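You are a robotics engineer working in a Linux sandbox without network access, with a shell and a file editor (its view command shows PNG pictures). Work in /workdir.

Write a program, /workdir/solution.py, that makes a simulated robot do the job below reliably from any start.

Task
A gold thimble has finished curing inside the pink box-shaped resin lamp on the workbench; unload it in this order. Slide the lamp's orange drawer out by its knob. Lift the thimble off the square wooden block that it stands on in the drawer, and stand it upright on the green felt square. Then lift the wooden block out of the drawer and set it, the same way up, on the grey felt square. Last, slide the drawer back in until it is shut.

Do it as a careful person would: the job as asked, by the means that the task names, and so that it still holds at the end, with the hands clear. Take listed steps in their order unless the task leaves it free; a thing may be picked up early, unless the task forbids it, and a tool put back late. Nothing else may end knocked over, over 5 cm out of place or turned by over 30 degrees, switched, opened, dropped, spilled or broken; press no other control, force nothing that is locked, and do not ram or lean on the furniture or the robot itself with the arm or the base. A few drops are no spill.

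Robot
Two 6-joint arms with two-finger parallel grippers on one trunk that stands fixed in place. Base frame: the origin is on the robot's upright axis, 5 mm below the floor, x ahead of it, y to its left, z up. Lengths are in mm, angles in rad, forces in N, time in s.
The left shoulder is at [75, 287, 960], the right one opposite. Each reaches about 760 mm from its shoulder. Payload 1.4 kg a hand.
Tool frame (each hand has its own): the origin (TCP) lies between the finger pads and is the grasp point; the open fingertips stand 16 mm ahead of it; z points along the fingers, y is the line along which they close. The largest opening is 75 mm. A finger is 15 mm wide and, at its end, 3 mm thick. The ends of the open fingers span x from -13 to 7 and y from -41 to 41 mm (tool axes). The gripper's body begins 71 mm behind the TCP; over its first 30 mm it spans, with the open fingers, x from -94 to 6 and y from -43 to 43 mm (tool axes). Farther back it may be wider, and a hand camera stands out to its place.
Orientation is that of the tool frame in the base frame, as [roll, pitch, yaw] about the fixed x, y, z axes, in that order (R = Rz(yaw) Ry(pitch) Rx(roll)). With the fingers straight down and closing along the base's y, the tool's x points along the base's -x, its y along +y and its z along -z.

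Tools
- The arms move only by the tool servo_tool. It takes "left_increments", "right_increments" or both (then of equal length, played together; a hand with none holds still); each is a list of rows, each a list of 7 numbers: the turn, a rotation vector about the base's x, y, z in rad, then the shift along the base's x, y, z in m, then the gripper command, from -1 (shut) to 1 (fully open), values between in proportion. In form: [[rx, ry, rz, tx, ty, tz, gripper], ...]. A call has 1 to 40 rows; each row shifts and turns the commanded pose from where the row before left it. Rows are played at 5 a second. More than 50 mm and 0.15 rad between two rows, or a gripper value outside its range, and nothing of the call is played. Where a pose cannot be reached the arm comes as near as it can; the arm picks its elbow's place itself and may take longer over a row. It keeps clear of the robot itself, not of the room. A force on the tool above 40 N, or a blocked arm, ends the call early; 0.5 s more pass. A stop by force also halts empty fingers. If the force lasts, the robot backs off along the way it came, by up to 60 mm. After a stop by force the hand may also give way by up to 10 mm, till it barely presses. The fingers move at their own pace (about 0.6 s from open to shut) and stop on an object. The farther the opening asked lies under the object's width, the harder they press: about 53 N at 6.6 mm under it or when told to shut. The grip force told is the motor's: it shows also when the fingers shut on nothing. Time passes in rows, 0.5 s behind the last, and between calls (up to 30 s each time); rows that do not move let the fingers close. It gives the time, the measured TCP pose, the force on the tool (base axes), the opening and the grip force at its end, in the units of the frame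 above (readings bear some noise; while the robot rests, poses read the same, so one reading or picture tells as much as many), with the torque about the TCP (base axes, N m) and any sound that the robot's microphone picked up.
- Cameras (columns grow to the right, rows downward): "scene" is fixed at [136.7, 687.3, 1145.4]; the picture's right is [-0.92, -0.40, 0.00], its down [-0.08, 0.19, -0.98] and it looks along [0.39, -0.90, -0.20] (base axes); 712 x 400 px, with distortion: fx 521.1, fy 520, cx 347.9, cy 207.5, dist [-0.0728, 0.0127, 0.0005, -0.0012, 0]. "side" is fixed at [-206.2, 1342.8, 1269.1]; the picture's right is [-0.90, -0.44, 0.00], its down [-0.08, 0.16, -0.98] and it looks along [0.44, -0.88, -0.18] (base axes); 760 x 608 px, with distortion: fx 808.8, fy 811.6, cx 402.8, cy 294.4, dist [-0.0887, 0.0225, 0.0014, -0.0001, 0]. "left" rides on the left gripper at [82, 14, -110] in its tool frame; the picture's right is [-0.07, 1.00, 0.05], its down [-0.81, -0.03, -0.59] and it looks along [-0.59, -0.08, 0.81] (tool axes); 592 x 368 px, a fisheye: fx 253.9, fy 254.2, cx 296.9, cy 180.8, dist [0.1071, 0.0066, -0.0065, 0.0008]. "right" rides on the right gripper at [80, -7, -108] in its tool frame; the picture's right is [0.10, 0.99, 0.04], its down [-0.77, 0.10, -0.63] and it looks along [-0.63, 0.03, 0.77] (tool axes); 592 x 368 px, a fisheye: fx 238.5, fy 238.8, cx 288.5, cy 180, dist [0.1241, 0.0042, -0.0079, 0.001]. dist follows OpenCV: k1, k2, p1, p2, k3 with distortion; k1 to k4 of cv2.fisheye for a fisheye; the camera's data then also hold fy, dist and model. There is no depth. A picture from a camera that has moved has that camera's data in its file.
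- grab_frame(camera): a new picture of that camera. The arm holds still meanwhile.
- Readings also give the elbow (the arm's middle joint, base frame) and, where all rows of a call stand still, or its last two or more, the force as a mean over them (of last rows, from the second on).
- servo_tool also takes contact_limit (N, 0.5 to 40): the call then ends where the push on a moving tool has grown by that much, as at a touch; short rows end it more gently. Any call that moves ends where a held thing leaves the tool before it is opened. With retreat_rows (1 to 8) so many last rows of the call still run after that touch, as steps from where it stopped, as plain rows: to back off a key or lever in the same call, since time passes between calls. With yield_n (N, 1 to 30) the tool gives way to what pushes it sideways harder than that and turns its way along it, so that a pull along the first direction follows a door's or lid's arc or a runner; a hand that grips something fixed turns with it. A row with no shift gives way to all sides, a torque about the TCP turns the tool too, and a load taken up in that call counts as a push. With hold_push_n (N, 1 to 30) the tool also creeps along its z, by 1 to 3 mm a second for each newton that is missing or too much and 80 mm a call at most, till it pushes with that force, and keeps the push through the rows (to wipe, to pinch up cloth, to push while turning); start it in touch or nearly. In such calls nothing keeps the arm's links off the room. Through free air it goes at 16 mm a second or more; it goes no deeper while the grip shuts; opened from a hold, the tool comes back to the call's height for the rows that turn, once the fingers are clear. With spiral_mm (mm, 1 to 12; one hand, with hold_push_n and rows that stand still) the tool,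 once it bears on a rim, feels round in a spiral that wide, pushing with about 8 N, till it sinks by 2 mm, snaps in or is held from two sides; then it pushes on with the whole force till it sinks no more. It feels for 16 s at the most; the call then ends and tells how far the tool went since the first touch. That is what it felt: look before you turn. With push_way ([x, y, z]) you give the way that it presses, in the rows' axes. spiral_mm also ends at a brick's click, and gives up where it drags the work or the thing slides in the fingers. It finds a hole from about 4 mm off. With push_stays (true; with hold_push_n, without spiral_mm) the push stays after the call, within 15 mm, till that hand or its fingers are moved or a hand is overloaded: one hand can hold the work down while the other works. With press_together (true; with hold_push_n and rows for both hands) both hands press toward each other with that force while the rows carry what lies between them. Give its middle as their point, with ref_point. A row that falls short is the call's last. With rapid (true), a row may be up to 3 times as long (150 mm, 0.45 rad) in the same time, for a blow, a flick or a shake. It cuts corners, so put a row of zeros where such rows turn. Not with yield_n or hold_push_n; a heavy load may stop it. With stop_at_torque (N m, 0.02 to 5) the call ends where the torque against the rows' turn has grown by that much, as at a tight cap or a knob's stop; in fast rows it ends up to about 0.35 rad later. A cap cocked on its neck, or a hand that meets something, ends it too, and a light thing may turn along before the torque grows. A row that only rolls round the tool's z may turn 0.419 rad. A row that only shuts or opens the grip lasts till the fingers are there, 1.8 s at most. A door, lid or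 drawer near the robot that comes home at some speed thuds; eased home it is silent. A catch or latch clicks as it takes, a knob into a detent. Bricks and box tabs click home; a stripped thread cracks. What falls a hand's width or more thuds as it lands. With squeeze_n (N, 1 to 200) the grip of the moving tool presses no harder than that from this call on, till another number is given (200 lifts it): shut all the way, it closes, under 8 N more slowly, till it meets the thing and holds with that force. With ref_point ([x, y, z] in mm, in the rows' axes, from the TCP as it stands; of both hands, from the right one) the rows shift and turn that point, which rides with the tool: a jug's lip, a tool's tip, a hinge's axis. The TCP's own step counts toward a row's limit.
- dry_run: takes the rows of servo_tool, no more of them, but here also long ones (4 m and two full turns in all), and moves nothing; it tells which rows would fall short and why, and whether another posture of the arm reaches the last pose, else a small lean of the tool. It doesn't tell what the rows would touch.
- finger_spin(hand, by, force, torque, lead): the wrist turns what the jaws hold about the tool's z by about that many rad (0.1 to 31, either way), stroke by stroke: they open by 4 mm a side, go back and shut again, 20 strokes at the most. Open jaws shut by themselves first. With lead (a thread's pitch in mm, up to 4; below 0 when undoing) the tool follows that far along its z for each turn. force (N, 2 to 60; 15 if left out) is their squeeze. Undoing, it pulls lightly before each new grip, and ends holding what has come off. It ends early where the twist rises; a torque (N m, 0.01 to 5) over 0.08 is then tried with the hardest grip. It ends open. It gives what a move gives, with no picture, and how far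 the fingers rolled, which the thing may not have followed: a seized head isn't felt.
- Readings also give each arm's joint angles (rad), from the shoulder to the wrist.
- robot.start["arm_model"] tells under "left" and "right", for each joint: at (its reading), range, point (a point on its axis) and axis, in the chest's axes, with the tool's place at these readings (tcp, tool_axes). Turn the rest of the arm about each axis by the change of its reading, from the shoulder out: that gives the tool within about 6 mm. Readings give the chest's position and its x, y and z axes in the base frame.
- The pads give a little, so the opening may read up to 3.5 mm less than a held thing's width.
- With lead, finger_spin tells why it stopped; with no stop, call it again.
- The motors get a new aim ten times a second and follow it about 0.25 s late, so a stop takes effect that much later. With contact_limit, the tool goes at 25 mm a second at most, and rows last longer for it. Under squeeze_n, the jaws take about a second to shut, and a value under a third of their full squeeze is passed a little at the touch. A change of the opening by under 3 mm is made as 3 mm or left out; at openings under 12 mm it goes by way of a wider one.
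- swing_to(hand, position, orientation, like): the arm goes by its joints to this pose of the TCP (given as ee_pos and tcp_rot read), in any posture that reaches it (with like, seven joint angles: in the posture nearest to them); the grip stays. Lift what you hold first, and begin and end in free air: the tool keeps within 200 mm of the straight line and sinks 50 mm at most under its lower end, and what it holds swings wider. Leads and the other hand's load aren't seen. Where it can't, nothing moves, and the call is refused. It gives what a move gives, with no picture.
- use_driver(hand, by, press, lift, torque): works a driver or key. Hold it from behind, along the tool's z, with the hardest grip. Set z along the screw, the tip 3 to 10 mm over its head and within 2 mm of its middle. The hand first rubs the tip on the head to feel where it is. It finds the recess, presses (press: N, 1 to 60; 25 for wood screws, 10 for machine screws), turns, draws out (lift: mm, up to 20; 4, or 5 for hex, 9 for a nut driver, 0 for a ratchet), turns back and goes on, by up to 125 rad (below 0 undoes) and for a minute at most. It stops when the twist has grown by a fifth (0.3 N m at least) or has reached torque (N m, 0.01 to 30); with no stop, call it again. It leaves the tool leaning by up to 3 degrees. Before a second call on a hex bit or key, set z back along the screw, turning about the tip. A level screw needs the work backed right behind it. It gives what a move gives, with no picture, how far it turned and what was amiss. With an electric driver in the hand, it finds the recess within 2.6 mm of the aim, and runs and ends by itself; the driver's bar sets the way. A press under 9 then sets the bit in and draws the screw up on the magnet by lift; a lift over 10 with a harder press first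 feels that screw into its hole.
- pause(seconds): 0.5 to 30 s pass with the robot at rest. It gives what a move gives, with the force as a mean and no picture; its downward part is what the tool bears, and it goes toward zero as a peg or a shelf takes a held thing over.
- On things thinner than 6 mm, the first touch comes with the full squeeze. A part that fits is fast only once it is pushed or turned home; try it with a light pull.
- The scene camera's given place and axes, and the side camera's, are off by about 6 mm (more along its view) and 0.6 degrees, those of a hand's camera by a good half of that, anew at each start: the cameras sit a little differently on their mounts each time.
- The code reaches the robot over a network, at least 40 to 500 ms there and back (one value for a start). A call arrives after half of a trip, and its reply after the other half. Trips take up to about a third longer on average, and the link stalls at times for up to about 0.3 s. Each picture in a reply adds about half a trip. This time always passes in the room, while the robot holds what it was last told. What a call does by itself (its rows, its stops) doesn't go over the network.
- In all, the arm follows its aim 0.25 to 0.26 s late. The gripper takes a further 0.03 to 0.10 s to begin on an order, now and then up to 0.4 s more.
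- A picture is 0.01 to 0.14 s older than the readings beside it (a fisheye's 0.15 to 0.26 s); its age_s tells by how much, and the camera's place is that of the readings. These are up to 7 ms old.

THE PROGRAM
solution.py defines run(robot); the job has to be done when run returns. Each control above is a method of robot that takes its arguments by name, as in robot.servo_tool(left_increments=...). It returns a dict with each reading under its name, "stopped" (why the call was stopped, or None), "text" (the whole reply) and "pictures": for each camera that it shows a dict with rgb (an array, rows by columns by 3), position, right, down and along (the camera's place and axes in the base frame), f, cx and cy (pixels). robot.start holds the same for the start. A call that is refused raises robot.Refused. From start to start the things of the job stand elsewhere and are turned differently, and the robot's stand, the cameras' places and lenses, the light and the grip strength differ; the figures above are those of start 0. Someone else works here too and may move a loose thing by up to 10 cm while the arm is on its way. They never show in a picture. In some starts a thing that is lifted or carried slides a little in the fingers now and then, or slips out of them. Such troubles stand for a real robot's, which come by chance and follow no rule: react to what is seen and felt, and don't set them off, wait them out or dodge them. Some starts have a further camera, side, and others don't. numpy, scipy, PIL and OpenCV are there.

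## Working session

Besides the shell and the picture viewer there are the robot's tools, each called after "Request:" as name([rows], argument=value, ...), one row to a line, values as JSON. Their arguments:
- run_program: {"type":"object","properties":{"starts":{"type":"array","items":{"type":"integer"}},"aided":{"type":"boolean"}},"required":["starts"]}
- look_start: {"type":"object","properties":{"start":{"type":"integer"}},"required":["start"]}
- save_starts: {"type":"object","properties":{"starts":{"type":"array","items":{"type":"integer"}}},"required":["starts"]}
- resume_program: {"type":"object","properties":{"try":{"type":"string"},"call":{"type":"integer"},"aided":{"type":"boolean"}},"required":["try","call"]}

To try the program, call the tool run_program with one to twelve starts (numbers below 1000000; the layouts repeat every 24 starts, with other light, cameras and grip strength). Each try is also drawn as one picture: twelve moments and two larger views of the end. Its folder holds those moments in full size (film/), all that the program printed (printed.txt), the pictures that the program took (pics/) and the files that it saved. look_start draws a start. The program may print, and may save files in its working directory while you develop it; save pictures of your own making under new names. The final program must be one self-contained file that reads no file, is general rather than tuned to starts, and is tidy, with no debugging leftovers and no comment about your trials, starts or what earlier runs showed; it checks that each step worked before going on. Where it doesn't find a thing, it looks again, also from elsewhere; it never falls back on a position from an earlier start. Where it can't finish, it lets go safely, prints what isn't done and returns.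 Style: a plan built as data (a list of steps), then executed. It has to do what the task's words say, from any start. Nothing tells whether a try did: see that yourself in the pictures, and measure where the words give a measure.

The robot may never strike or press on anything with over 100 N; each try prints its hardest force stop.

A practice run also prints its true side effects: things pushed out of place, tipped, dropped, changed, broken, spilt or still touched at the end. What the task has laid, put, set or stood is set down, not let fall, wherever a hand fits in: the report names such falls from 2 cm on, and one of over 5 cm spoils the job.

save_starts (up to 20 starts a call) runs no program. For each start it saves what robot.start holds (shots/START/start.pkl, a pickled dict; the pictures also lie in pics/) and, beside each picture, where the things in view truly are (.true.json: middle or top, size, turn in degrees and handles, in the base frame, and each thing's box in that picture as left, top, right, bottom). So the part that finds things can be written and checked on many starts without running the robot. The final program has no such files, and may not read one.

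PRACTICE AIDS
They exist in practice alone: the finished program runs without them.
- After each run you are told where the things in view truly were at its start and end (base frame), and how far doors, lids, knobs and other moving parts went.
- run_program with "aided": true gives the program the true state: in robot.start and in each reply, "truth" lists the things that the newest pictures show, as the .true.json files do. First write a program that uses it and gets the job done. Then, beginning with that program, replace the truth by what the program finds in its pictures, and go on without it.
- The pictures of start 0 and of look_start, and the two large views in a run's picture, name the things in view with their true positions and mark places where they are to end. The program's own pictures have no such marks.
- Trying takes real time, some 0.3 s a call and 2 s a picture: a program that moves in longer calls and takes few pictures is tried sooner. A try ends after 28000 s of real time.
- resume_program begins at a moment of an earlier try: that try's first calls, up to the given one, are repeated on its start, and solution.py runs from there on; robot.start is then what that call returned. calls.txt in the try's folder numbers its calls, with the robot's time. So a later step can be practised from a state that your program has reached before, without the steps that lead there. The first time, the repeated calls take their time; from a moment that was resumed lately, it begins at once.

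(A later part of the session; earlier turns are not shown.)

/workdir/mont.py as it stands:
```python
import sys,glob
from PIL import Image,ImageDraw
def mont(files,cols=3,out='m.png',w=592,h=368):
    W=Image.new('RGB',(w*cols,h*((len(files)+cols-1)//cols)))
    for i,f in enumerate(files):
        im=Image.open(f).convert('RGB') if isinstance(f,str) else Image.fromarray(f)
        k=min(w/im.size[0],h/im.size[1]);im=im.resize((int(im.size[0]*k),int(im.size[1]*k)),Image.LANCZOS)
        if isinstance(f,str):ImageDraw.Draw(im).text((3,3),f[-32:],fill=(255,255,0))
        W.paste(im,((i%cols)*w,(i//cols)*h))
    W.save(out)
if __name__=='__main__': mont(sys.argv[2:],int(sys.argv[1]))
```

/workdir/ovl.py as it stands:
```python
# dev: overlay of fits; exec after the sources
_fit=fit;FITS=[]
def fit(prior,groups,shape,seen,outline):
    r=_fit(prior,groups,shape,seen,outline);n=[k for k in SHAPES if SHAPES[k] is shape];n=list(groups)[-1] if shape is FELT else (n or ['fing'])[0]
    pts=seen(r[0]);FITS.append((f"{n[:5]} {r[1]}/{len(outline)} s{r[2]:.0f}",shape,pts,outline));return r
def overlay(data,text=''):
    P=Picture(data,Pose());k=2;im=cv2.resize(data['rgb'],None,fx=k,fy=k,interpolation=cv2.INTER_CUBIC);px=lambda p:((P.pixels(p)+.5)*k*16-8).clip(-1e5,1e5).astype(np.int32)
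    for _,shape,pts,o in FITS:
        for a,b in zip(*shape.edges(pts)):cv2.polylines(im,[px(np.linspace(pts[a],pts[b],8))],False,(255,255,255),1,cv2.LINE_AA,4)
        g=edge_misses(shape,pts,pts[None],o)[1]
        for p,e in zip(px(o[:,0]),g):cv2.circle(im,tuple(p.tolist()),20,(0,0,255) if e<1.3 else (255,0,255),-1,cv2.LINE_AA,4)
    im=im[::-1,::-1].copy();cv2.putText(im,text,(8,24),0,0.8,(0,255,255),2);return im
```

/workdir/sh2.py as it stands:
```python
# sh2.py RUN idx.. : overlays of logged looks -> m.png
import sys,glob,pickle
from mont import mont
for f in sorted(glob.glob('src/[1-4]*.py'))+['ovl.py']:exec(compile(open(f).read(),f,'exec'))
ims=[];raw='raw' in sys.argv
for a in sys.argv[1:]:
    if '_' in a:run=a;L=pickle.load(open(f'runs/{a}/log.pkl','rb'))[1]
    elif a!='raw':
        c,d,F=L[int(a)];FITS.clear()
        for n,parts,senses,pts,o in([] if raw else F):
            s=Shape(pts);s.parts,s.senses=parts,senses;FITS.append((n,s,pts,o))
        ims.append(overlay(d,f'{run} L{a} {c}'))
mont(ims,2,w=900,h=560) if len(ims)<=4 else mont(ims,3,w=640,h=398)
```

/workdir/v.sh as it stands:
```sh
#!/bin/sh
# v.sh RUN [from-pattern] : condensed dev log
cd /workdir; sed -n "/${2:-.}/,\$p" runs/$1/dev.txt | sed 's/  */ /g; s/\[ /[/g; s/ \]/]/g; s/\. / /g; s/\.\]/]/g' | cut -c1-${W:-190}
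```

Request:
run_program(starts=[18,1,2,19], aided=true)

```text
start 18: the program ran to its end; ended at 85 s after 54 calls; force stops 0; side effects: print block was dragged, not carried; picture: runs/008_start18/film.png
truly, at the start (base frame, mm): resin lamp tray middle [704.0, 10.0, 880.0], slid to 0.0 (shut 0.0, open 105.0); thimble middle [710.0, 9.0, 910.0], turned -92.0 degrees; felt patch middle [479.0, -119.0, 864.0], turned 141.0 degrees; printing block middle [710.0, 9.0, 886.0], turned -92.0 degrees; felt patch middle [524.0, 218.0, 864.0], turned 160.0 degrees; resin pendant middle [417.0, 40.0, 865.0], turned -45.0 degrees; felt flower middle [432.0, 236.0, 864.0], turned -90.0 degrees; resin pendant middle [420.0, -26.0, 865.0], turned -151.0 degrees; wooden tag middle [456.0, 383.0, 864.0], turned -150.0 degrees; tape cassette middle [517.0, -286.0, 869.0], turned -54.0 degrees; chipboard tag middle [451.0, -378.0, 863.0], turned -113.0 degrees; glue gun dock power switch middle [646.0, 202.0, 886.0], turned to -10.0 degrees (shut -10.0, open 10.0); glue gun trigger middle [697.0, 230.0, 961.0], slid to -0.0 (shut 0.0, open 9.0); glue gun dock middle [692.0, 230.0, 881.0], turned -92.0 degrees; label printer text key middle [663.0, -174.0, 913.0], slid to -0.0 (shut 0.0, open 3.0); glue gun middle [722.0, 229.0, 950.0], turned -92.0 degrees
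truly, at the end (base frame, mm): resin lamp tray middle [604.0, 13.0, 880.0], slid to 100.1 (shut 0.0, open 105.0); thimble middle [487.0, -113.0, 878.0], turned -88.0 degrees; felt patch middle [479.0, -118.0, 864.0], turned 141.0 degrees; printing block middle [614.0, 10.0, 886.0], turned -93.0 degrees; felt patch middle [524.0, 218.0, 864.0], turned 160.0 degrees; resin lamp start key middle [698.0, -40.0, 953.0], slid to -0.0 (shut 0.0, open 3.0); resin pendant middle [420.0, -26.0, 865.0], turned -151.0 degrees; resin pendant middle [417.0, 40.0, 865.0], turned -45.0 degrees; resin lamp middle [740.0, 8.0, 906.0], turned -92.0 degrees; label printer text key middle [663.0, -174.0, 913.0], slid to -0.0 (shut 0.0, open 3.0); glue gun dock power switch middle [646.0, 202.0, 886.0], turned to -10.0 degrees (shut -10.0, open 10.0); tape cassette middle [517.0, -286.0, 869.0], turned -54.0 degrees; chipboard tag middle [451.0, -378.0, 863.0], turned -113.0 degrees; glue gun trigger middle [697.0, 230.0, 961.0], slid to -0.0 (shut 0.0, open 9.0); glue gun middle [722.0, 229.0, 950.0], turned -92.0 degrees; label printer print key middle [661.0, -244.0, 913.0], slid to -0.0 (shut 0.0, open 3.0)
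truly, parts that move: resin lamp tray slides from 0 (shut) to 105 (open) mm: 0 at the start, 0 to 100.2 on the way, 100.1 at the end; glue gun dock power switch turns from -10 (shut) to 10 (open) degrees: -10 at the start, -10 to -10 on the way, -10 at the end; glue gun trigger slides from 0 (shut) to 9 (open) mm: -0 at the start, -0 to -0 on the way, -0 at the end; label printer text key slides from 0 (shut) to 3 (open) mm: -0 at the start, -0 to -0 on the way, -0 at the end; label printer print key slides from 0 (shut) to 3 (open) mm: -0 at the start, -0 to -0 on the way, -0 at the end; resin lamp start key slides from 0 (shut) to 3 (open) mm: -0 at the start, -0 to -0 on the way, -0 at the end

start 1: the program ran to its end; ended at 92 s after 58 calls; force stops 0; side effects: uv lamp tray is still touched; print block was dragged, not carried; picture: runs/008_start1/film.png
truly, at the start (base frame, mm): resin lamp tray middle [666.0, 16.0, 878.0], slid to 0.0 (shut 0.0, open 105.0); felt patch middle [455.0, -229.0, 862.0], turned -167.0 degrees; printing block middle [672.0, 16.0, 884.0], turned -85.0 degrees; felt patch middle [424.0, 137.0, 862.0], turned 164.0 degrees; resin pendant middle [388.0, -54.0, 863.0], turned -68.0 degrees; leather patch middle [343.0, 570.0, 861.0], turned -85.0 degrees; resin pendant middle [402.0, 18.0, 863.0], turned -103.0 degrees; embosser crank middle [479.0, 572.0, 918.0], turned to 0.0 degrees (shut 0.0, open 1080.0); leather patch middle [335.0, 660.0, 861.0], turned -85.0 degrees; wooden tag middle [426.0, 284.0, 862.0], turned -141.0 degrees; tape cassette middle [490.0, -343.0, 867.0], turned -54.0 degrees; felt flower middle [370.0, 205.0, 862.0], turned -88.0 degrees; embosser roller middle [573.0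, 580.0, 933.0], turned to 0.0 degrees (shut 0.0, open 360.0); chipboard tag middle [422.0, -433.0, 861.0], turned -96.0 degrees; label printer text key middle [648.0, -171.0, 911.0], slid to -0.0 (shut 0.0, open 3.0); embosser bed middle [566.0, 655.0, 895.0], slid to 0.0 (shut 0.0, open 200.0)
truly, at the end (base frame, mm): resin lamp tray middle [564.0, 7.0, 878.0], slid to 103.2 (shut 0.0, open 105.0); thimble middle [458.0, -231.0, 876.0], turned -105.0 degrees; felt patch middle [455.0, -229.0, 862.0], turned -167.0 degrees; printing block middle [569.0, 8.0, 884.0], turned -85.0 degrees; felt patch middle [424.0, 137.0, 862.0], turned 164.0 degrees; resin lamp start key middle [666.0, -34.0, 951.0], slid to -0.0 (shut 0.0, open 3.0); resin lamp middle [702.0, 19.0, 904.0], turned -85.0 degrees; resin pendant middle [402.0, 18.0, 863.0], turned -103.0 degrees; resin pendant middle [388.0, -54.0, 863.0], turned -68.0 degrees; glue gun dock power switch middle [585.0, 200.0, 884.0], turned to -10.0 degrees (shut -10.0, open 10.0); label printer text key middle [648.0, -171.0, 911.0], slid to -0.0 (shut 0.0, open 3.0); glue gun dock middle [628.0, 233.0, 879.0], turned -85.0 degrees; tape cassette middle [490.0, -343.0, 867.0], turned -54.0 degrees; glue gun trigger middle [633.0, 234.0, 959.0], slid to -0.0 (shut 0.0, open 9.0); label printer middle [689.0, -203.0, 885.0], turned -85.0 degrees; glue gun middle [658.0, 236.0, 948.0], turned -85.0 degrees
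truly, parts that move: resin lamp tray slides from 0 (shut) to 105 (open) mm: 0 at the start, 0 to 103.4 on the way, 103.2 at the end; embosser crank turns from 0 (shut) to 1080 (open) degrees: 0 at the start, 0 to 0 on the way, 0 at the end; embosser roller turns from 0 (shut) to 360 (open) degrees: 0 at the start, 0 to 0 on the way, 0 at the end; label printer text key slides from 0 (shut) to 3 (open) mm: -0 at the start, -0 to -0 on the way, -0 at the end; embosser bed slides from 0 (shut) to 200 (open) mm: 0 at the start, 0 to 0 on the way, 0 at the end; glue gun dock power switch turns from -10 (shut) to 10 (open) degrees: -10 at the start, -10 to -10 on the way, -10 at the end; glue gun trigger slides from 0 (shut) to 9 (open) mm: -0 at the start, -0 to -0 on the way, -0 at the end; label printer print key slides from 0 (shut) to 3 (open) mm: -0 at the start, -0 to -0 on the way, -0 at the end

start 2: the program ran to its end; ended at 27 s after 18 calls; force stops 0; side effects: uv lamp is still touched; uv lamp tray is still touched; picture: runs/008_start2/film.png
truly, at the start (base frame, mm): resin lamp tray middle [669.0, -110.0, 876.0], slid to 0.0 (shut 0.0, open 105.0); thimble middle [674.0, -111.0, 904.0], turned -95.0 degrees; felt patch middle [383.0, -257.0, 859.0], turned 39.0 degrees; printing block middle [674.0, -111.0, 882.0], turned -95.0 degrees; felt patch middle [520.0, 7.0, 859.0], turned 144.0 degrees; resin pendant middle [395.0, -140.0, 860.0], turned -41.0 degrees; felt flower middle [421.0, 135.0, 859.0], turned -96.0 degrees; resin pendant middle [392.0, -57.0, 860.0], turned -66.0 degrees; wooden tag middle [462.0, 216.0, 859.0], turned -62.0 degrees; tape cassette middle [460.0, -375.0, 865.0], turned -143.0 degrees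; chipboard tag middle [353.0, -472.0, 858.0], turned -93.0 degrees; glue gun dock power switch middle [621.0, 85.0, 881.0], turned to -10.0 degrees (shut -10.0, open 10.0); label printer text key middle [619.0, -292.0, 908.0], slid to -0.0 (shut 0.0, open 3.0); resin lamp start key middle [660.0, -160.0, 948.0], slid to -0.0 (shut 0.0, open 3.0); label printer print key middle [613.0, -361.0, 908.0], slid to -0.0 (shut 0.0, open 3.0); glue gun trigger middle [673.0, 110.0, 956.0], slid to -0.0 (shut 0.0, open 9.0)
truly, at the end (base frame, mm): resin lamp tray middle [688.0, -102.0, 876.0], slid to -0.0 (shut 0.0, open 105.0); thimble middle [693.0, -102.0, 904.0], turned -92.0 degrees; felt patch middle [383.0, -257.0, 859.0], turned 39.0 degrees; printing block middle [693.0, -102.0, 882.0], turned -92.0 degrees; felt patch middle [520.0, 7.0, 859.0], turned 144.0 degrees; resin lamp start key middle [681.0, -152.0, 948.0], slid to -0.0 (shut 0.0, open 3.0); resin lamp middle [723.0, -103.0, 902.0], turned -92.0 degrees; glue gun dock power switch middle [621.0, 85.0, 881.0], turned to -10.0 degrees (shut -10.0, open 10.0); glue gun trigger middle [673.0, 110.0, 956.0], slid to -0.0 (shut 0.0, open 9.0); glue gun middle [698.0, 108.0, 946.0], turned -95.0 degrees; label printer text key middle [619.0, -292.0, 908.0], slid to -0.0 (shut 0.0, open 3.0); glue gun dock middle [668.0, 111.0, 877.0], turned -95.0 degrees; resin pendant middle [395.0, -140.0, 860.0], turned -41.0 degrees; resin pendant middle [392.0, -57.0, 860.0], turned -66.0 degrees; label printer middle [653.0, -330.0, 883.0], turned -95.0 degrees; resin lamp cord middle [871.0, -109.0, 878.0]
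truly, parts that move: resin lamp tray slides from 0 (shut) to 105 (open) mm: 0 at the start, 0 to 0 on the way, -0 at the end; glue gun dock power switch turns from -10 (shut) to 10 (open) degrees: -10 at the start, -10 to -10 on the way, -10 at the end; label printer text key slides from 0 (shut) to 3 (open) mm: -0 at the start, -0 to -0 on the way, -0 at the end; resin lamp start key slides from 0 (shut) to 3 (open) mm: -0 at the start, -0 to -0 on the way, -0 at the end; label printer print key slides from 0 (shut) to 3 (open) mm: -0 at the start, -0 to -0 on the way, -0 at the end; glue gun trigger slides from 0 (shut) to 9 (open) mm: -0 at the start, -0 to -0 on the way, -0 at the end; embosser crank turns from 0 (shut) to 1080 (open) degrees: 0 at the start, 0 to 0 on the way, 0 at the end

start 19: the program ran to its end; ended at 59 s after 35 calls; force stops 0; side effects: print block was dragged, not carried; thimble was dragged, not carried; picture: runs/008_start19/film.png
truly, at the start (base frame, mm): resin lamp tray middle [731.0, 35.0, 886.0], slid to 0.0 (shut 0.0, open 105.0); felt patch middle [574.0, 8.0, 870.0], turned -10.0 degrees; printing block middle [737.0, 36.0, 892.0], turned -83.0 degrees; felt patch middle [521.0, 218.0, 870.0], turned -96.0 degrees; felt flower middle [428.0, 210.0, 869.0], turned -82.0 degrees; resin pendant middle [467.0, 29.0, 870.0], turned -132.0 degrees; resin pendant middle [477.0, -32.0, 870.0], turned -84.0 degrees; wooden tag middle [411.0, 374.0, 869.0], turned -107.0 degrees; tape cassette middle [567.0, -362.0, 875.0], turned -48.0 degrees; glue gun dock power switch middle [645.0, 216.0, 891.0], turned to -10.0 degrees (shut -10.0, open 10.0)
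truly, at the end (base frame, mm): resin lamp tray middle [630.0, 23.0, 886.0], slid to 102.0 (shut 0.0, open 105.0); thimble middle [636.0, 24.0, 914.0], turned -83.0 degrees; felt patch middle [574.0, 8.0, 870.0], turned -10.0 degrees; printing block middle [636.0, 24.0, 892.0], turned -83.0 degrees; felt patch middle [521.0, 218.0, 870.0], turned -96.0 degrees; resin lamp start key middle [733.0, -15.0, 958.0], slid to -0.0 (shut 0.0, open 3.0); resin pendant middle [467.0, 29.0, 870.0], turned -132.0 degrees; resin pendant middle [477.0, -32.0, 870.0], turned -84.0 degrees; resin lamp middle [767.0, 39.0, 912.0], turned -83.0 degrees; glue gun dock power switch middle [645.0, 216.0, 891.0], turned to -10.0 degrees (shut -10.0, open 10.0); glue gun trigger middle [692.0, 252.0, 966.0], slid to -0.0 (shut 0.0, open 9.0); label printer text key middle [719.0, -153.0, 918.0], slid to -0.0 (shut 0.0, open 3.0); glue gun middle [717.0, 255.0, 956.0], turned -83.0 degrees; glue gun dock middle [687.0, 251.0, 887.0], turned -83.0 degrees; felt flower middle [428.0, 210.0, 869.0], turned -82.0 degrees; tape cassette middle [567.0, -362.0, 875.0], turned -48.0 degrees
truly, parts that move: resin lamp tray slides from 0 (shut) to 105 (open) mm: 0 at the start, 0 to 102 on the way, 102 at the end; glue gun dock power switch turns from -10 (shut) to 10 (open) degrees: -10 at the start, -10 to -10 on the way, -10 at the end; glue gun trigger slides from 0 (shut) to 9 (open) mm: -0 at the start, -0 to -0 on the way, -0 at the end; embosser crank turns from 0 (shut) to 1080 (open) degrees: 0 at the start, 0 to 0 on the way, 0 at the end; embosser roller turns from 0 (shut) to 360 (open) degrees: 0 at the start, 0 to 0 on the way, 0 at the end; resin lamp start key slides from 0 (shut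) to 3 (open) mm: -0 at the start, -0 to -0 on the way, -0 at the end; label printer print key slides from 0 (shut) to 3 (open) mm: -0 at the start, -0 to -0 on the way, -0 at the end; label printer text key slides from 0 (shut) to 3 (open) mm: -0 at the start, -0 to -0 on the way, -0 at the end
```

```bash
cd /workdir && ./v.sh 008_start2 'slide the drawer out'; echo; ./v.sh 008_start18 'slide the drawer out' | grep -v '^ true'; echo;  ./v.sh 008_start1 'lift the block'; echo; ./v.sh 008_start19 'lift the thimble'
```

```text
slide the drawer out
 go l t9 [585 -23 1038] pitch 67 yaw -33 err [2.5 -0.7 3.3] [-0.2 -0.3 0.1] F [-4 2.8 -1.4] w 0.0
 L2 l | drawe 127/163 s4, lamp 41/44 s0 | jump drawe 19.8 lamp 20.0 | slide -0.6 lamp [591.9 -101.2 -4]
 true slide 0.0 lamp [599 -104 892] -5.1 imble [674.0, -111.0] z37 t0 block [674.0, -111.0] z13 t0
 go l t11 [632 -73 1007] pitch 69 yaw -33 err [-1.7 -2.4 -0.5] [0.1 -0.1 -0.2] F [-12.3 9.1 -2.3] w 0.0
 L3 l | drawe 213/224 s6, lamp 72/78 s2 | jump drawe 7.9 lamp 7.8 | slide -0.6 lamp [594.7 -98.9 -3.2]
 true slide 0.0 lamp [599 -104 892] -5.1 imble [674.0, -111.0] z37 t0 block [674.0, -111.0] z13 t0
 go l t13 [645 -73 991] pitch 69 yaw -32 err [3.3 3 1.9] [-0.3 -0 0.4] F [-8.6 5.7 -1.1] w 0.0
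 press l [-0 -0 -2] moved [-0.1 0.1 -1.4] [0 0.1 0.3] F [-3 1.4 1.6]
 L4 l | drawe 249/292 s9, lamp 78/83 s2 | jump drawe 4.8 lamp 4.9 | slide -0.5 lamp [595.4 -96.7 -2.5]
 true slide 0.0 lamp [599 -104 892] -5.1 imble [674.0, -111.0] z37 t0 block [674.0, -111.0] z13 t0
 press l [-0 -0 -18] moved [-3 0.5 -14.5] [1 2.2 -0.4] F [1.5 -2.6 18]
 go r t20 [533 -92 943] pitch 54 yaw 27 err [0 0.4 -2.3] [-0.1 0.6 0.2] F [-7.1 -3.9 0.1] w 40.0
 L5 r | fing 76/196 s0, drawe 176/184 s7, grey 58/60 s3, lamp 29/33 s0 | jump drawe 16.0 grey 16.3 lamp 15.9 | slide -0.6 lamp [598.5 -94 -2.7]
 true slide 0.0 lamp [599 -104 892] -5.1 imble [674.0, -111.0] z37 t0 block [674.0, -111.0] z13 t0
 go r t22 [581 -103 904] pitch 53 yaw 25 err [3.1 0.8 4.8] [0.5 -0.8 0.1] F [-0.9 1.6 2] w 40.0
 L6 r | fing 93/249 s1, drawe 184/203 s8, lamp 14/17 s0 | jump drawe 6.4 lamp 6.4 | slide -0.6 lamp [599.5 -93.3 -2.8]
 true slide 0.0 lamp [599 -104 892] -5.1 imble [674.0, -111.0] z37 t0 block [674.0, -111.0] z13 t0
 go r t24 [605 -108 886] pitch 54 yaw 25 err [-3.2 4.6 19.1] [1.3 -0.7 1.3] F [-10.9 -2.1 5.8] w 40.0
 grip r (0,) 0.0 24.5 moved [2.4 -4.4 -6.4]
EXC [('slide_drawer', 825), ('close_on', 815)] the fingers missed the knob

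slide the drawer out
 go l t9 [613 93 1016] pitch 60 yaw -29 err [1.8 0.7 1.5] [0.2 -0 -0.1] F [-7.9 3.2 -1.7] w 0.0
 L2 l | drawe 111/136 s1, lamp 35/37 s0 | jump drawe 5.1 lamp 5.1 | slide -0.1 lamp [633.9 9.7 -1.8]
 go l t11 [673 55 983] pitch 60 yaw -29 err [1.2 1.8 1.7] [-0.1 -0.2 0.2] F [-13.3 7 -3.7] w 0.0
 L3 l | drawe 165/218 s1, lamp 63/71 s1 | jump drawe 1.6 lamp 1.7 | slide -0.1 lamp [632.1 11.1 -1.6]
 go l t13 [681 51 968] pitch 61 yaw -29 err [-0.6 -0.5 0.6] [0 -0.2 -0] F [-8 2.7 0] w 0.0
 press l [-0 -0 -2] moved [1 0.4 -0.2] [-0.1 -0.1 0.1] F [7.5 -2.8 4.9]
 L4 l | drawe 207/250 s1, lamp 71/78 s1 | jump drawe 0.3 lamp 0.3 | slide -0.1 lamp [631.3 12 -1.6]
 press l [-0 -0 -18] moved [-0.2 -1.4 -12.2] [0.4 1.2 0.2] F [-3.6 0.7 15.2]
 go r t21 [571 12 954] pitch 55 yaw 28 err [-1 -0.4 0.5] [-0.1 -0.3 0.3] F [-8.2 -5.9 -0.5] w 40.0
 L5 r | fing 42/168 s1, drawe 179/180 s1, lamp 25/31 s0 | jump drawe 7.4 lamp 7.4 | slide -0.1 lamp [632.4 13.5 -1.5]
 go r t23 [611 12 921] pitch 56 yaw 28 err [-0.7 2.1 2.9] [0.4 -0 -0] F [-7.7 -4.1 -1.4] w 40.0
 L6 r | fing 73/230 s1, drawe 175/191 s2, lamp 14/18 s0 | jump drawe 3.8 lamp 3.8 | slide -0.1 lamp [632.5 13.8 -1.5]
 go r t25 [635 9 901] pitch 56 yaw 28 err [-0.1 -0.9 -0.3] [-0.2 0.1 0.1] F [-9.6 -4.1 1.2] w 40.0
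 grip r (0,) 21.2 31.6 moved [2.4 -0.9 1.2]
 go r t28 [622 8 901] pitch 56 yaw 27 err [7.2 1.9 1] [0.8 -1.9 -0.5] F [11.5 4.5 -1.8] w 21.2
 L7 r | drawe 194/230 s0, lamp 45/50 s1 | jump drawe 2.6 lamp 3.5 | slide 5.3 lamp [631.5 15 -1.3]
 go r t31 [590 11 902] pitch 58 yaw 27 err [0.2 -0.1 0.2] [0 -0.2 -0] F [9.8 5.1 -1.8] w 21.2
 L8 r | drawe 152/179 s0, lamp 30/32 s0 | jump drawe 0.4 lamp 0.5 | slide 45.3 lamp [631.9 15.2 -1.3]
 go r t33 [556 12 902] pitch 58 yaw 27 err [0.8 -0.1 -0.1] [0 -0 -0.1] F [8.6 5.4 -1.4] w 21.2
 L9 r | drawe 144/168 s0, grey 20/24 s1, block 0/13 s0 | jump drawe 0.2 grey 2.7 | slide 78.9 lamp [632.8 15.1 -1.6]
 go r t35 [535 13 901] pitch 58 yaw 26 err [-0.1 -0.3 0.1] [0 -0 0] F [9.3 5.5 -2.5] w 21.2
 L10 r | drawe 147/173 s0, grey 29/34 s0, lamp 7/15 s0 | jump drawe 0.5 grey 0.7 | slide 101.3 lamp [632.7 15.4 -1.6]
 grip r (40,) 40.3 0.2 moved [-6.5 -3.6 -9]
 go r t39 [508 10 922] pitch 56 yaw 26 err [-3.9 1 0.1] [-0.3 0.6 0.9] F [4.5 2.7 0] w 40.3
 go r t42 [381 -240 1049] pitch 30 yaw 35 err [-0.4 3 6.4] [0.4 -0.4 -0.4] F [-0.2 1.7 -1.7] w 75.0
 press l [0 0 0] moved [5.6 -3 13] [-1.2 -2.8 -0.1] F [6.2 -1.9 0.7]
 go l t46 [676 46 1004] pitch 63 yaw -29 err [-6.8 4.5 -6.5] [1 2.3 0] F [1.6 0.2 -2.3] w 0.0
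 go l t50 [385 236 1052] pitch 30 yaw -34 err [-2.9 -1.5 0.7] [-0.3 0.1 -0.1] F [3.7 -1.8 3.4] w 75.0
 L11 l | fing 141/188 s1, drawe 77/82 s0, green 42/51 s0, grey 93/93 s1, lamp 9/15 s0, block 9/18 s0 | jump drawe 3.0 green 2.9 grey 1.8 | slide 101.5 lamp [632.5 16.5 -1.2]
lift the thimble off the block
 go r t54 [569 -8 994] pitch 45 yaw 30 err [1.8 -0.4 -3.1] [-0.3 0.4 0.3] F [-0.2 -1.7 0.3] w 39.8
 L12 r | fing 99/133 s2, drawe 123/180 s1, grey 65/94 s1, lamp 17/24 s2, thimb 35/35 s1, block 35/46 s9 | jump block 3.3 drawe 1.4 grey 2.2 lamp 1.7 thimb 2.1 | slide 99.5 lamp [634.3 20.3 -
 go r t56 [596 5 955] pitch 44 yaw 30 err [-0 -0.5 2.1] [0.5 -0.3 -0] F [-13.5 -7.3 -3.3] w 39.8
 L13 r | fing 71/172 s1, drawe 191/254 s2, grey 79/97 s1, lamp 29/31 s0, thimb 45/45 s1, block 41/47 s2 | jump block 3.0 drawe 2.7 grey 3.3 lamp 3.7 thimb 3.0 | slide 99.9 lamp [635.9 21.6 -
 go r t59 [606 8 919] pitch 44 yaw 30 err [-1.2 -2 -4.9] [-0.2 0.5 -0.1] F [-2.7 -1.5 1.4] w 39.8
 grip r (0,) 17.7 16.3 moved [3 1.2 0]
 go r t64 [600 7 947] pitch 44 yaw 29 err [-3.2 -1.4 -8] [-1.1 1.4 0.1] F [3.3 2.8 -0.4] w 17.7
 L14 r | drawe 218/341 s1, grey 58/88 s1, lamp 4/20 s1, block 10/47 s1 | jump drawe 2.9 grey 4.3 | slide 99.7 lamp [635.6 21 -0.4]
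 est thimble right [600.3 14.9 62.2] tilt 2 true ([604.0, 10.0], 60.0, 2)
stand the thimble on the green felt
 go r t67 [476 -122 946] pitch 44 yaw 23 err [0.5 1.3 7.1] [0.5 -0.8 0.2] F [7.4 4 1.5] w 17.7
 L15 r | drawe 105/115 s1, green 164/164 s2, grey 24/58 s1, grey 46/58 s0, lamp 10/16 s0, thimb 14/14 s1 | jump drawe 2.4 green 2.7 grey 13.2 thimb 1.7 | slide 99.6 lamp [635.4 21.6 -0.4]
 est thimble right [484.3 -112.5 77.7] tilt 2 true ([483.0, -116.0], 77.0, 1)
 go r t70 [477 -122 907] pitch 44 yaw 22 err [-1 -0.7 -1.8] [-0.3 0.3 -0.3] F [-1.3 -0.6 2.4] w 17.7
 L16 r | drawe 87/88 s1, green 86/181 s6, green 124/181 s0, grey 41/57 s0, thimb 11/22 s1 | jump drawe 2.8 green 6.1 grey 3.8 | slide 99.5 lamp [635.4 21.7 -0.5]
 est thimble right [484.3 -116.3 29.4] tilt 1 true ([484.0, -120.0], 30.0, 1)
 go r t73 [478 -116 879] pitch 44 yaw 23 err [1 0.7 2.2] [0.2 -0.4 0.1] F [1 0.1 2.9] w 17.7
 L17 r | drawe 84/86 s1, thimb 10/53 s0 | jump drawe 0.7 | slide 99.4 lamp [635.3 21.7 -0.6]
 est thimble right [488.5 -109.2 5.4] tilt 1 true ([487.0, -113.0], 6.0, 1)
 grip r (np.float64(31.7),) 31.6 0.2 moved [0.3 0 0]
 go r t77 [472 -115 921] pitch 44 yaw 23 err [0.7 -0.3 2.7] [0.2 -0.1 0.2] F [0.3 -0.4 -2.6] w 31.6
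 L18 r | fing 92/204 s0, drawe 96/101 s0, green 104/206 s1, grey 41/58 s0, thimb 22/74 s9 | jump drawe 1.2 green 1.0 grey 1.5 | slide 99.4 lamp [635.5 21.8 -0.5]
 go r t80 [375 -242 1046] pitch 29 yaw 35 err [0.2 0.8 -0.4] [0.2 -0.6 -0.4] F [0.8 1.5 -0.4] w 75.0
 L19 r | fing 133/193 s1, drawe 48/52 s0, green 79/82 s8, grey 32/39 s2, thimb 9/27 s1, block 6/20 s0 | jump drawe 3.5 green 4.6 grey 5.4 | slide 99.4 lamp [635.4 21.3 -0.5]
lift the block out of the drawer
 go l t85 [562 4 975] pitch 46 yaw 1 err [2.7 0.9 4.6] [0 -0.3 -0.1] F [-11.5 8.9 -4.4] w 75.0
 L20 l | fing 41/185 s1, drawe 190/224 s1, lamp 30/30 s3, block 11/43 s1 | jump drawe 3.7 lamp 3.0 | slide 99.1 lamp [637.3 17.9 -0.9]
EXC [('pick', 843), ('approach', 790), ('see', 762)] the block is not to be seen

lift the block out of the drawer
 go l t86 [527 4 969] pitch 41 yaw 9 err [1.7 -0.7 1.3] [0.4 -0 -0.5] F [-7.3 7.9 -3] w 75.0
 L20 l | fing 151/260 s0, drawe 217/260 s1, lamp 37/38 s3, block 38/46 s1 | jump block 3.8 drawe 3.9 lamp 4.0 | slide 102.5 lamp [605.5 12.8 5.2]
 true slide 103.4 lamp [597 10.3 894] 5.1 imble [458.0, -231.0] z6 t0 block [569.0, 8.0] z13 t0
 go l t87 [559 7 933] pitch 41 yaw 7 err [2.5 -2.2 2.5] [-0.6 -0.6 0.6] F [2.6 -0.8 2.1] w 75.0
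 L21 l | fing 102/221 s1, drawe 308/368 s0, lamp 30/36 s0 | jump drawe 1.5 lamp 1.9 | slide 102.5 lamp [605.8 12.4 5.2]
 true slide 103.4 lamp [597 10.3 894] 5.1 imble [458.0, -231.0] z6 t0 block [569.0, 8.0] z13 t0
 go l t90 [569 9 896] pitch 41 yaw 8 err [-3.1 2.7 -6] [0.4 0.9 -0.4] F [-1 0.1 0.9] w 75.0
 grip l (0,) 65.1 25.9 moved [0.4 -2.2 -2.1]
EXC [('pick', 844), ('close_on', 815)] the fingers missed the block

lift the thimble off the block
 go l t58 [591 43 1000] pitch 45 yaw -25 err [-0.3 -2.3 1.7] [0.5 -0.3 -0.3] F [-12.2 6.7 -5.5] w 40.0
 L12 l | fing 143/187 s1, drawe 150/182 s2, lamp 39/42 s3, block 21/42 s4 | jump block 4.5 drawe 6.2 lamp 5.6 | slide 99.3 lamp [652.8 12.8 5.4]
 true slide 102.0 lamp [661.3 27.3 902] 6.9 imble [636.0, 24.0] z37 t0 block [636.0, 24.0] z13 t0
EXC [('pick', 843), ('approach', 790), ('see', 762)] the thimble is not to be seen
```

```bash
cd /workdir && python sh2.py 008_start2 3 4 5 6 && cp m.png m2.png && python sh2.py 008_start18 20 008_start1 20 21 008_start19 12
```

```text
(no output)
```

View /workdir/m2.png

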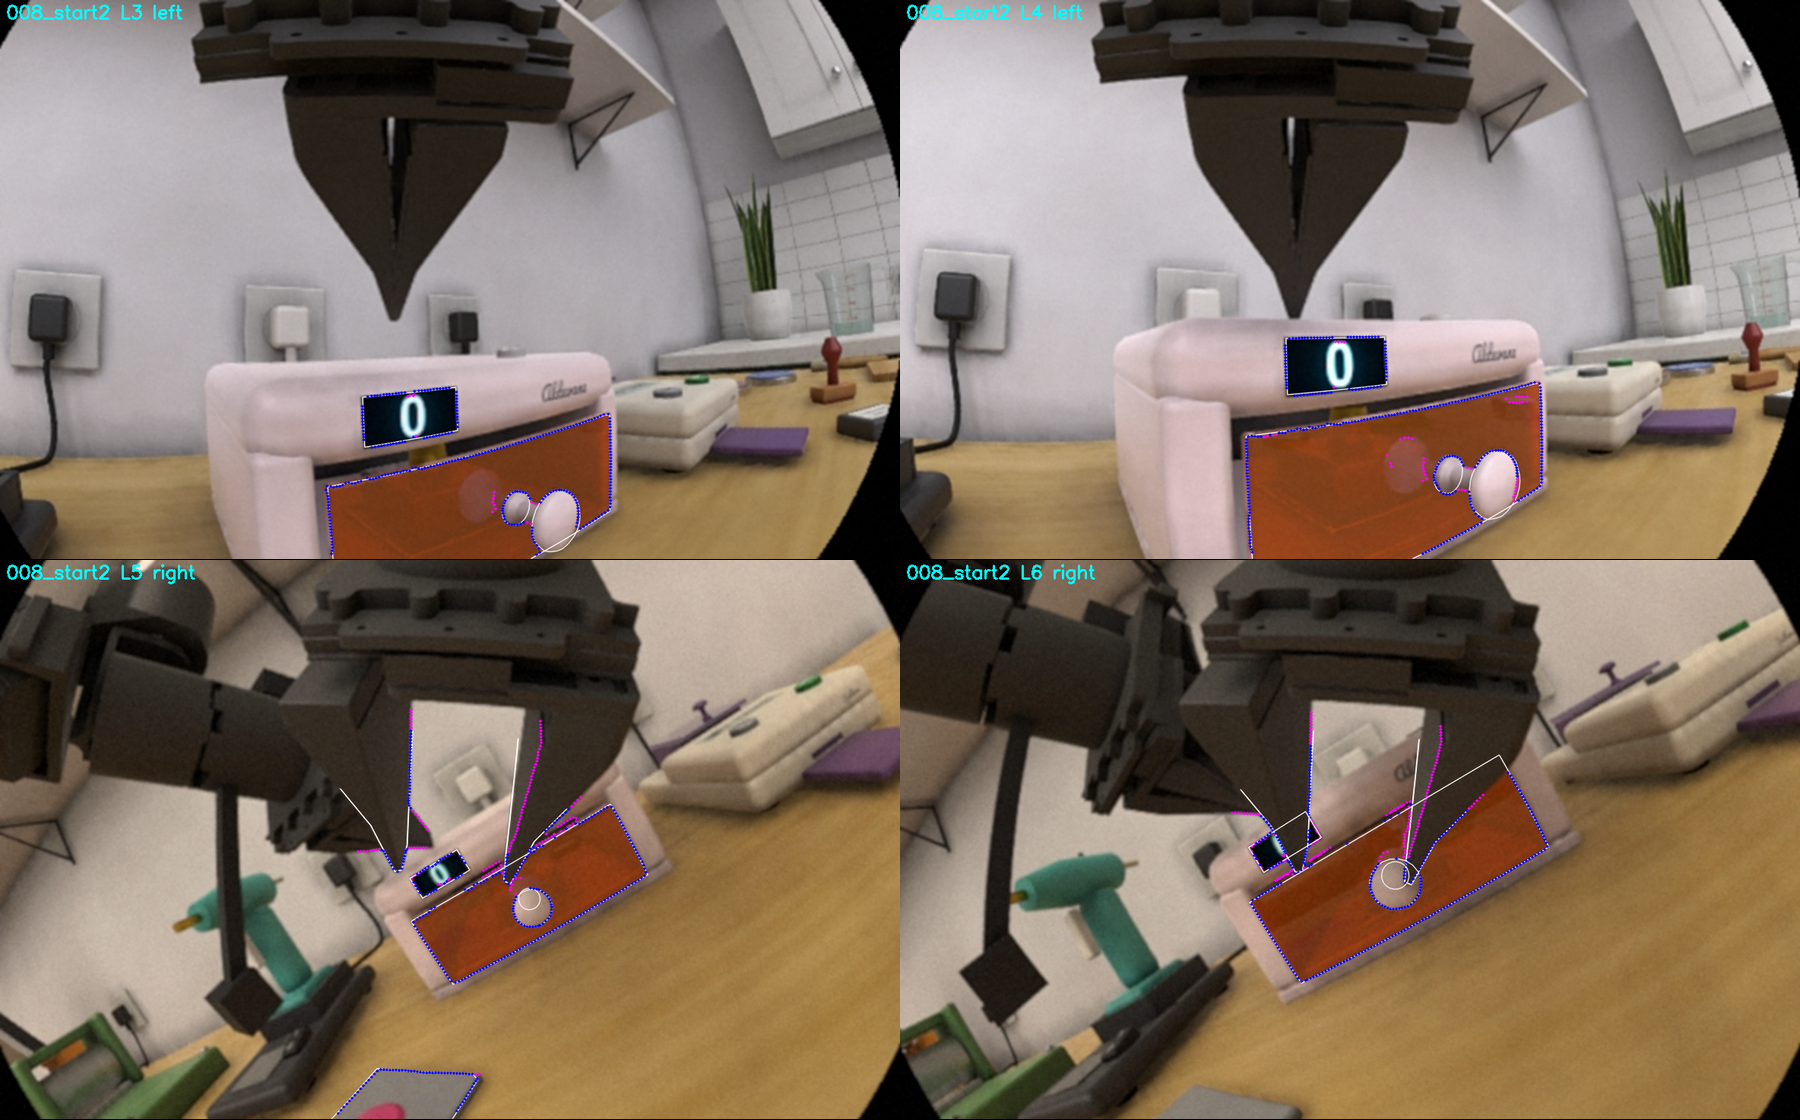

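View /workdir/m.png

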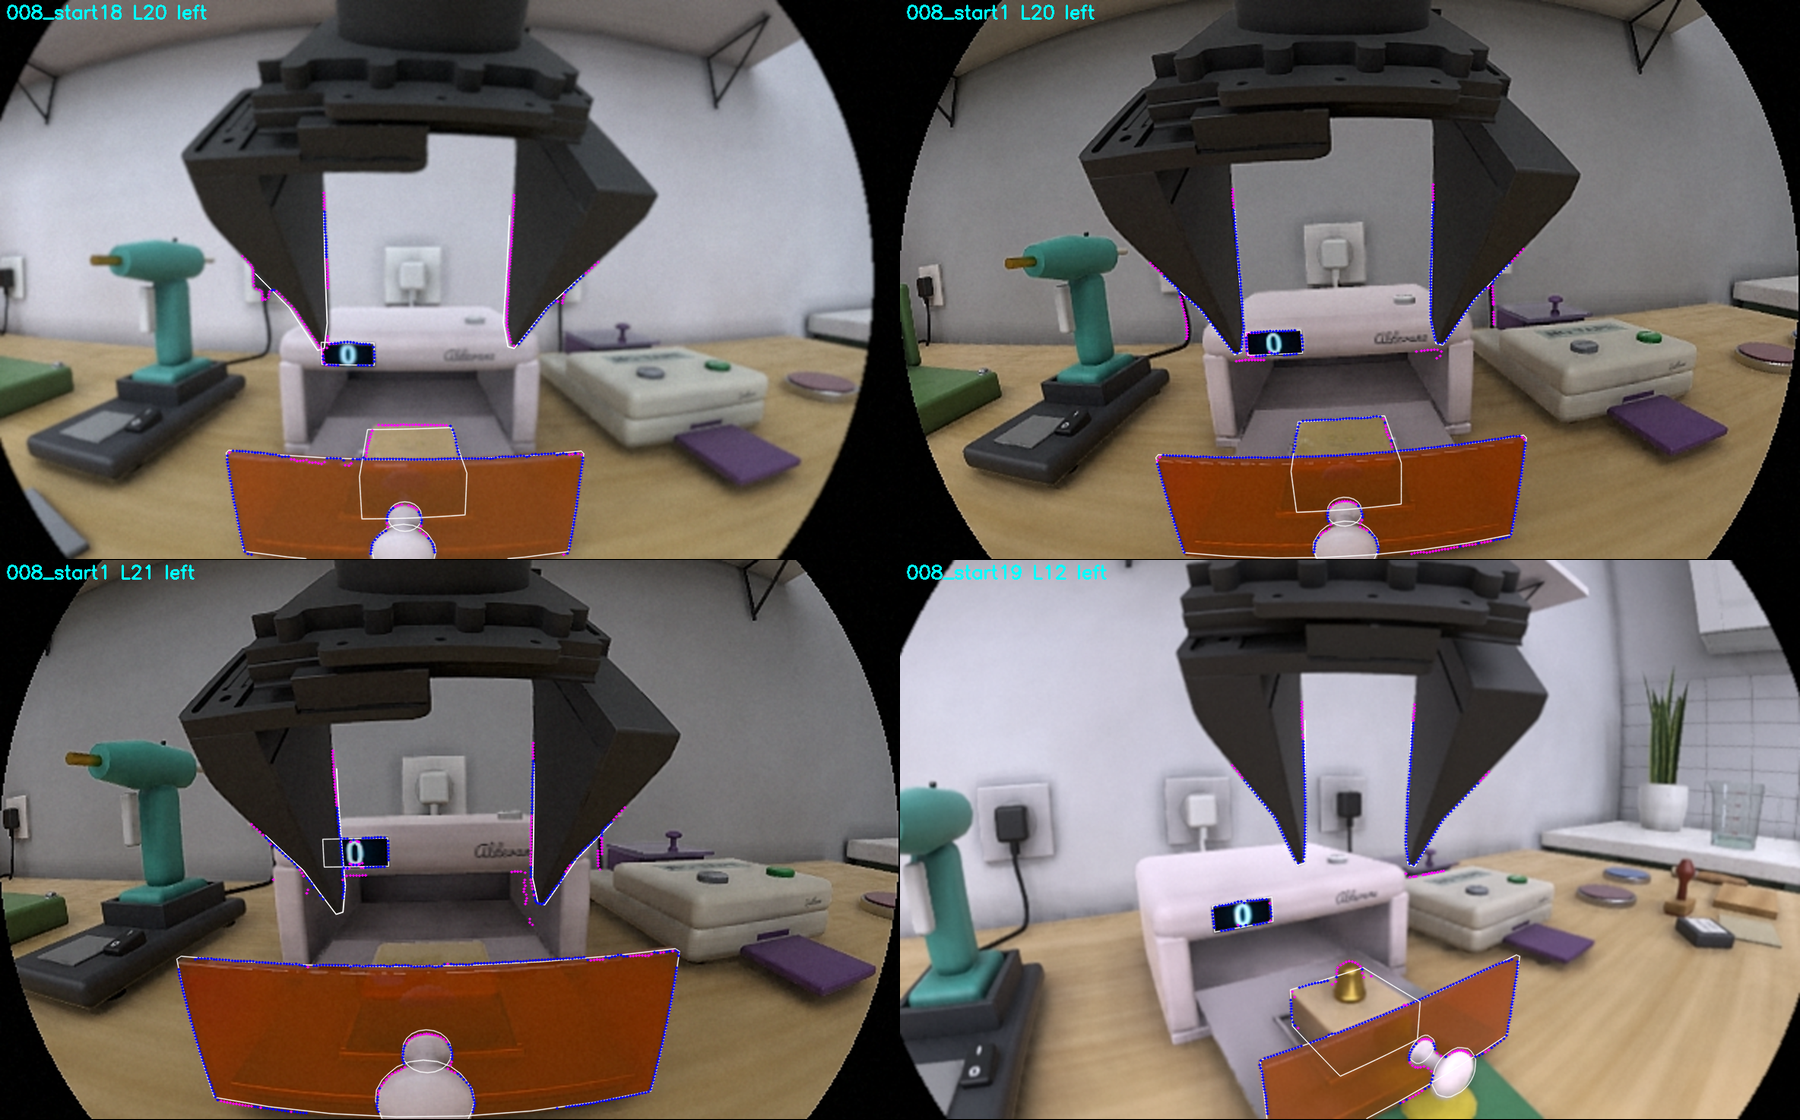

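```bash
cd /workdir && ls runs/008_start2/film/; cat mont.py; python - <<'E'
from mont import mont
from PIL import Image
import numpy as np,glob
ims=[]
for r in('008_start2','008_start1'):
    fs=sorted(glob.glob(f'runs/{r}/film/*'));print([Image.open(f).size for f in fs[-3:]])
    ims+=[np.array(Image.open(f).convert('RGB')) for f in fs[-2:]]
mont(ims,2,w=900,h=560)
E
```

```text
00_0s.png
01_0s.png
02_5s.png
03_5s.png
04_11s.png
05_11s.png
06_16s.png
07_16s.png
08_22s.png
09_22s.png
10_27s.png
11_27s.png
import sys,glob
from PIL import Image,ImageDraw
def mont(files,cols=3,out='m.png',w=592,h=368):
    W=Image.new('RGB',(w*cols,h*((len(files)+cols-1)//cols)))
    for i,f in enumerate(files):
        im=Image.open(f).convert('RGB') if isinstance(f,str) else Image.fromarray(f)
        k=min(w/im.size[0],h/im.size[1]);im=im.resize((int(im.size[0]*k),int(im.size[1]*k)),Image.LANCZOS)
        if isinstance(f,str):ImageDraw.Draw(im).text((3,3),f[-32:],fill=(255,255,0))
        W.paste(im,((i%cols)*w,(i//cols)*h))
    W.save(out)
if __name__=='__main__': mont(sys.argv[2:],int(sys.argv[1]))
[(640, 400), (640, 400), (640, 400)]
[(640, 400), (640, 400), (640, 400)]
```

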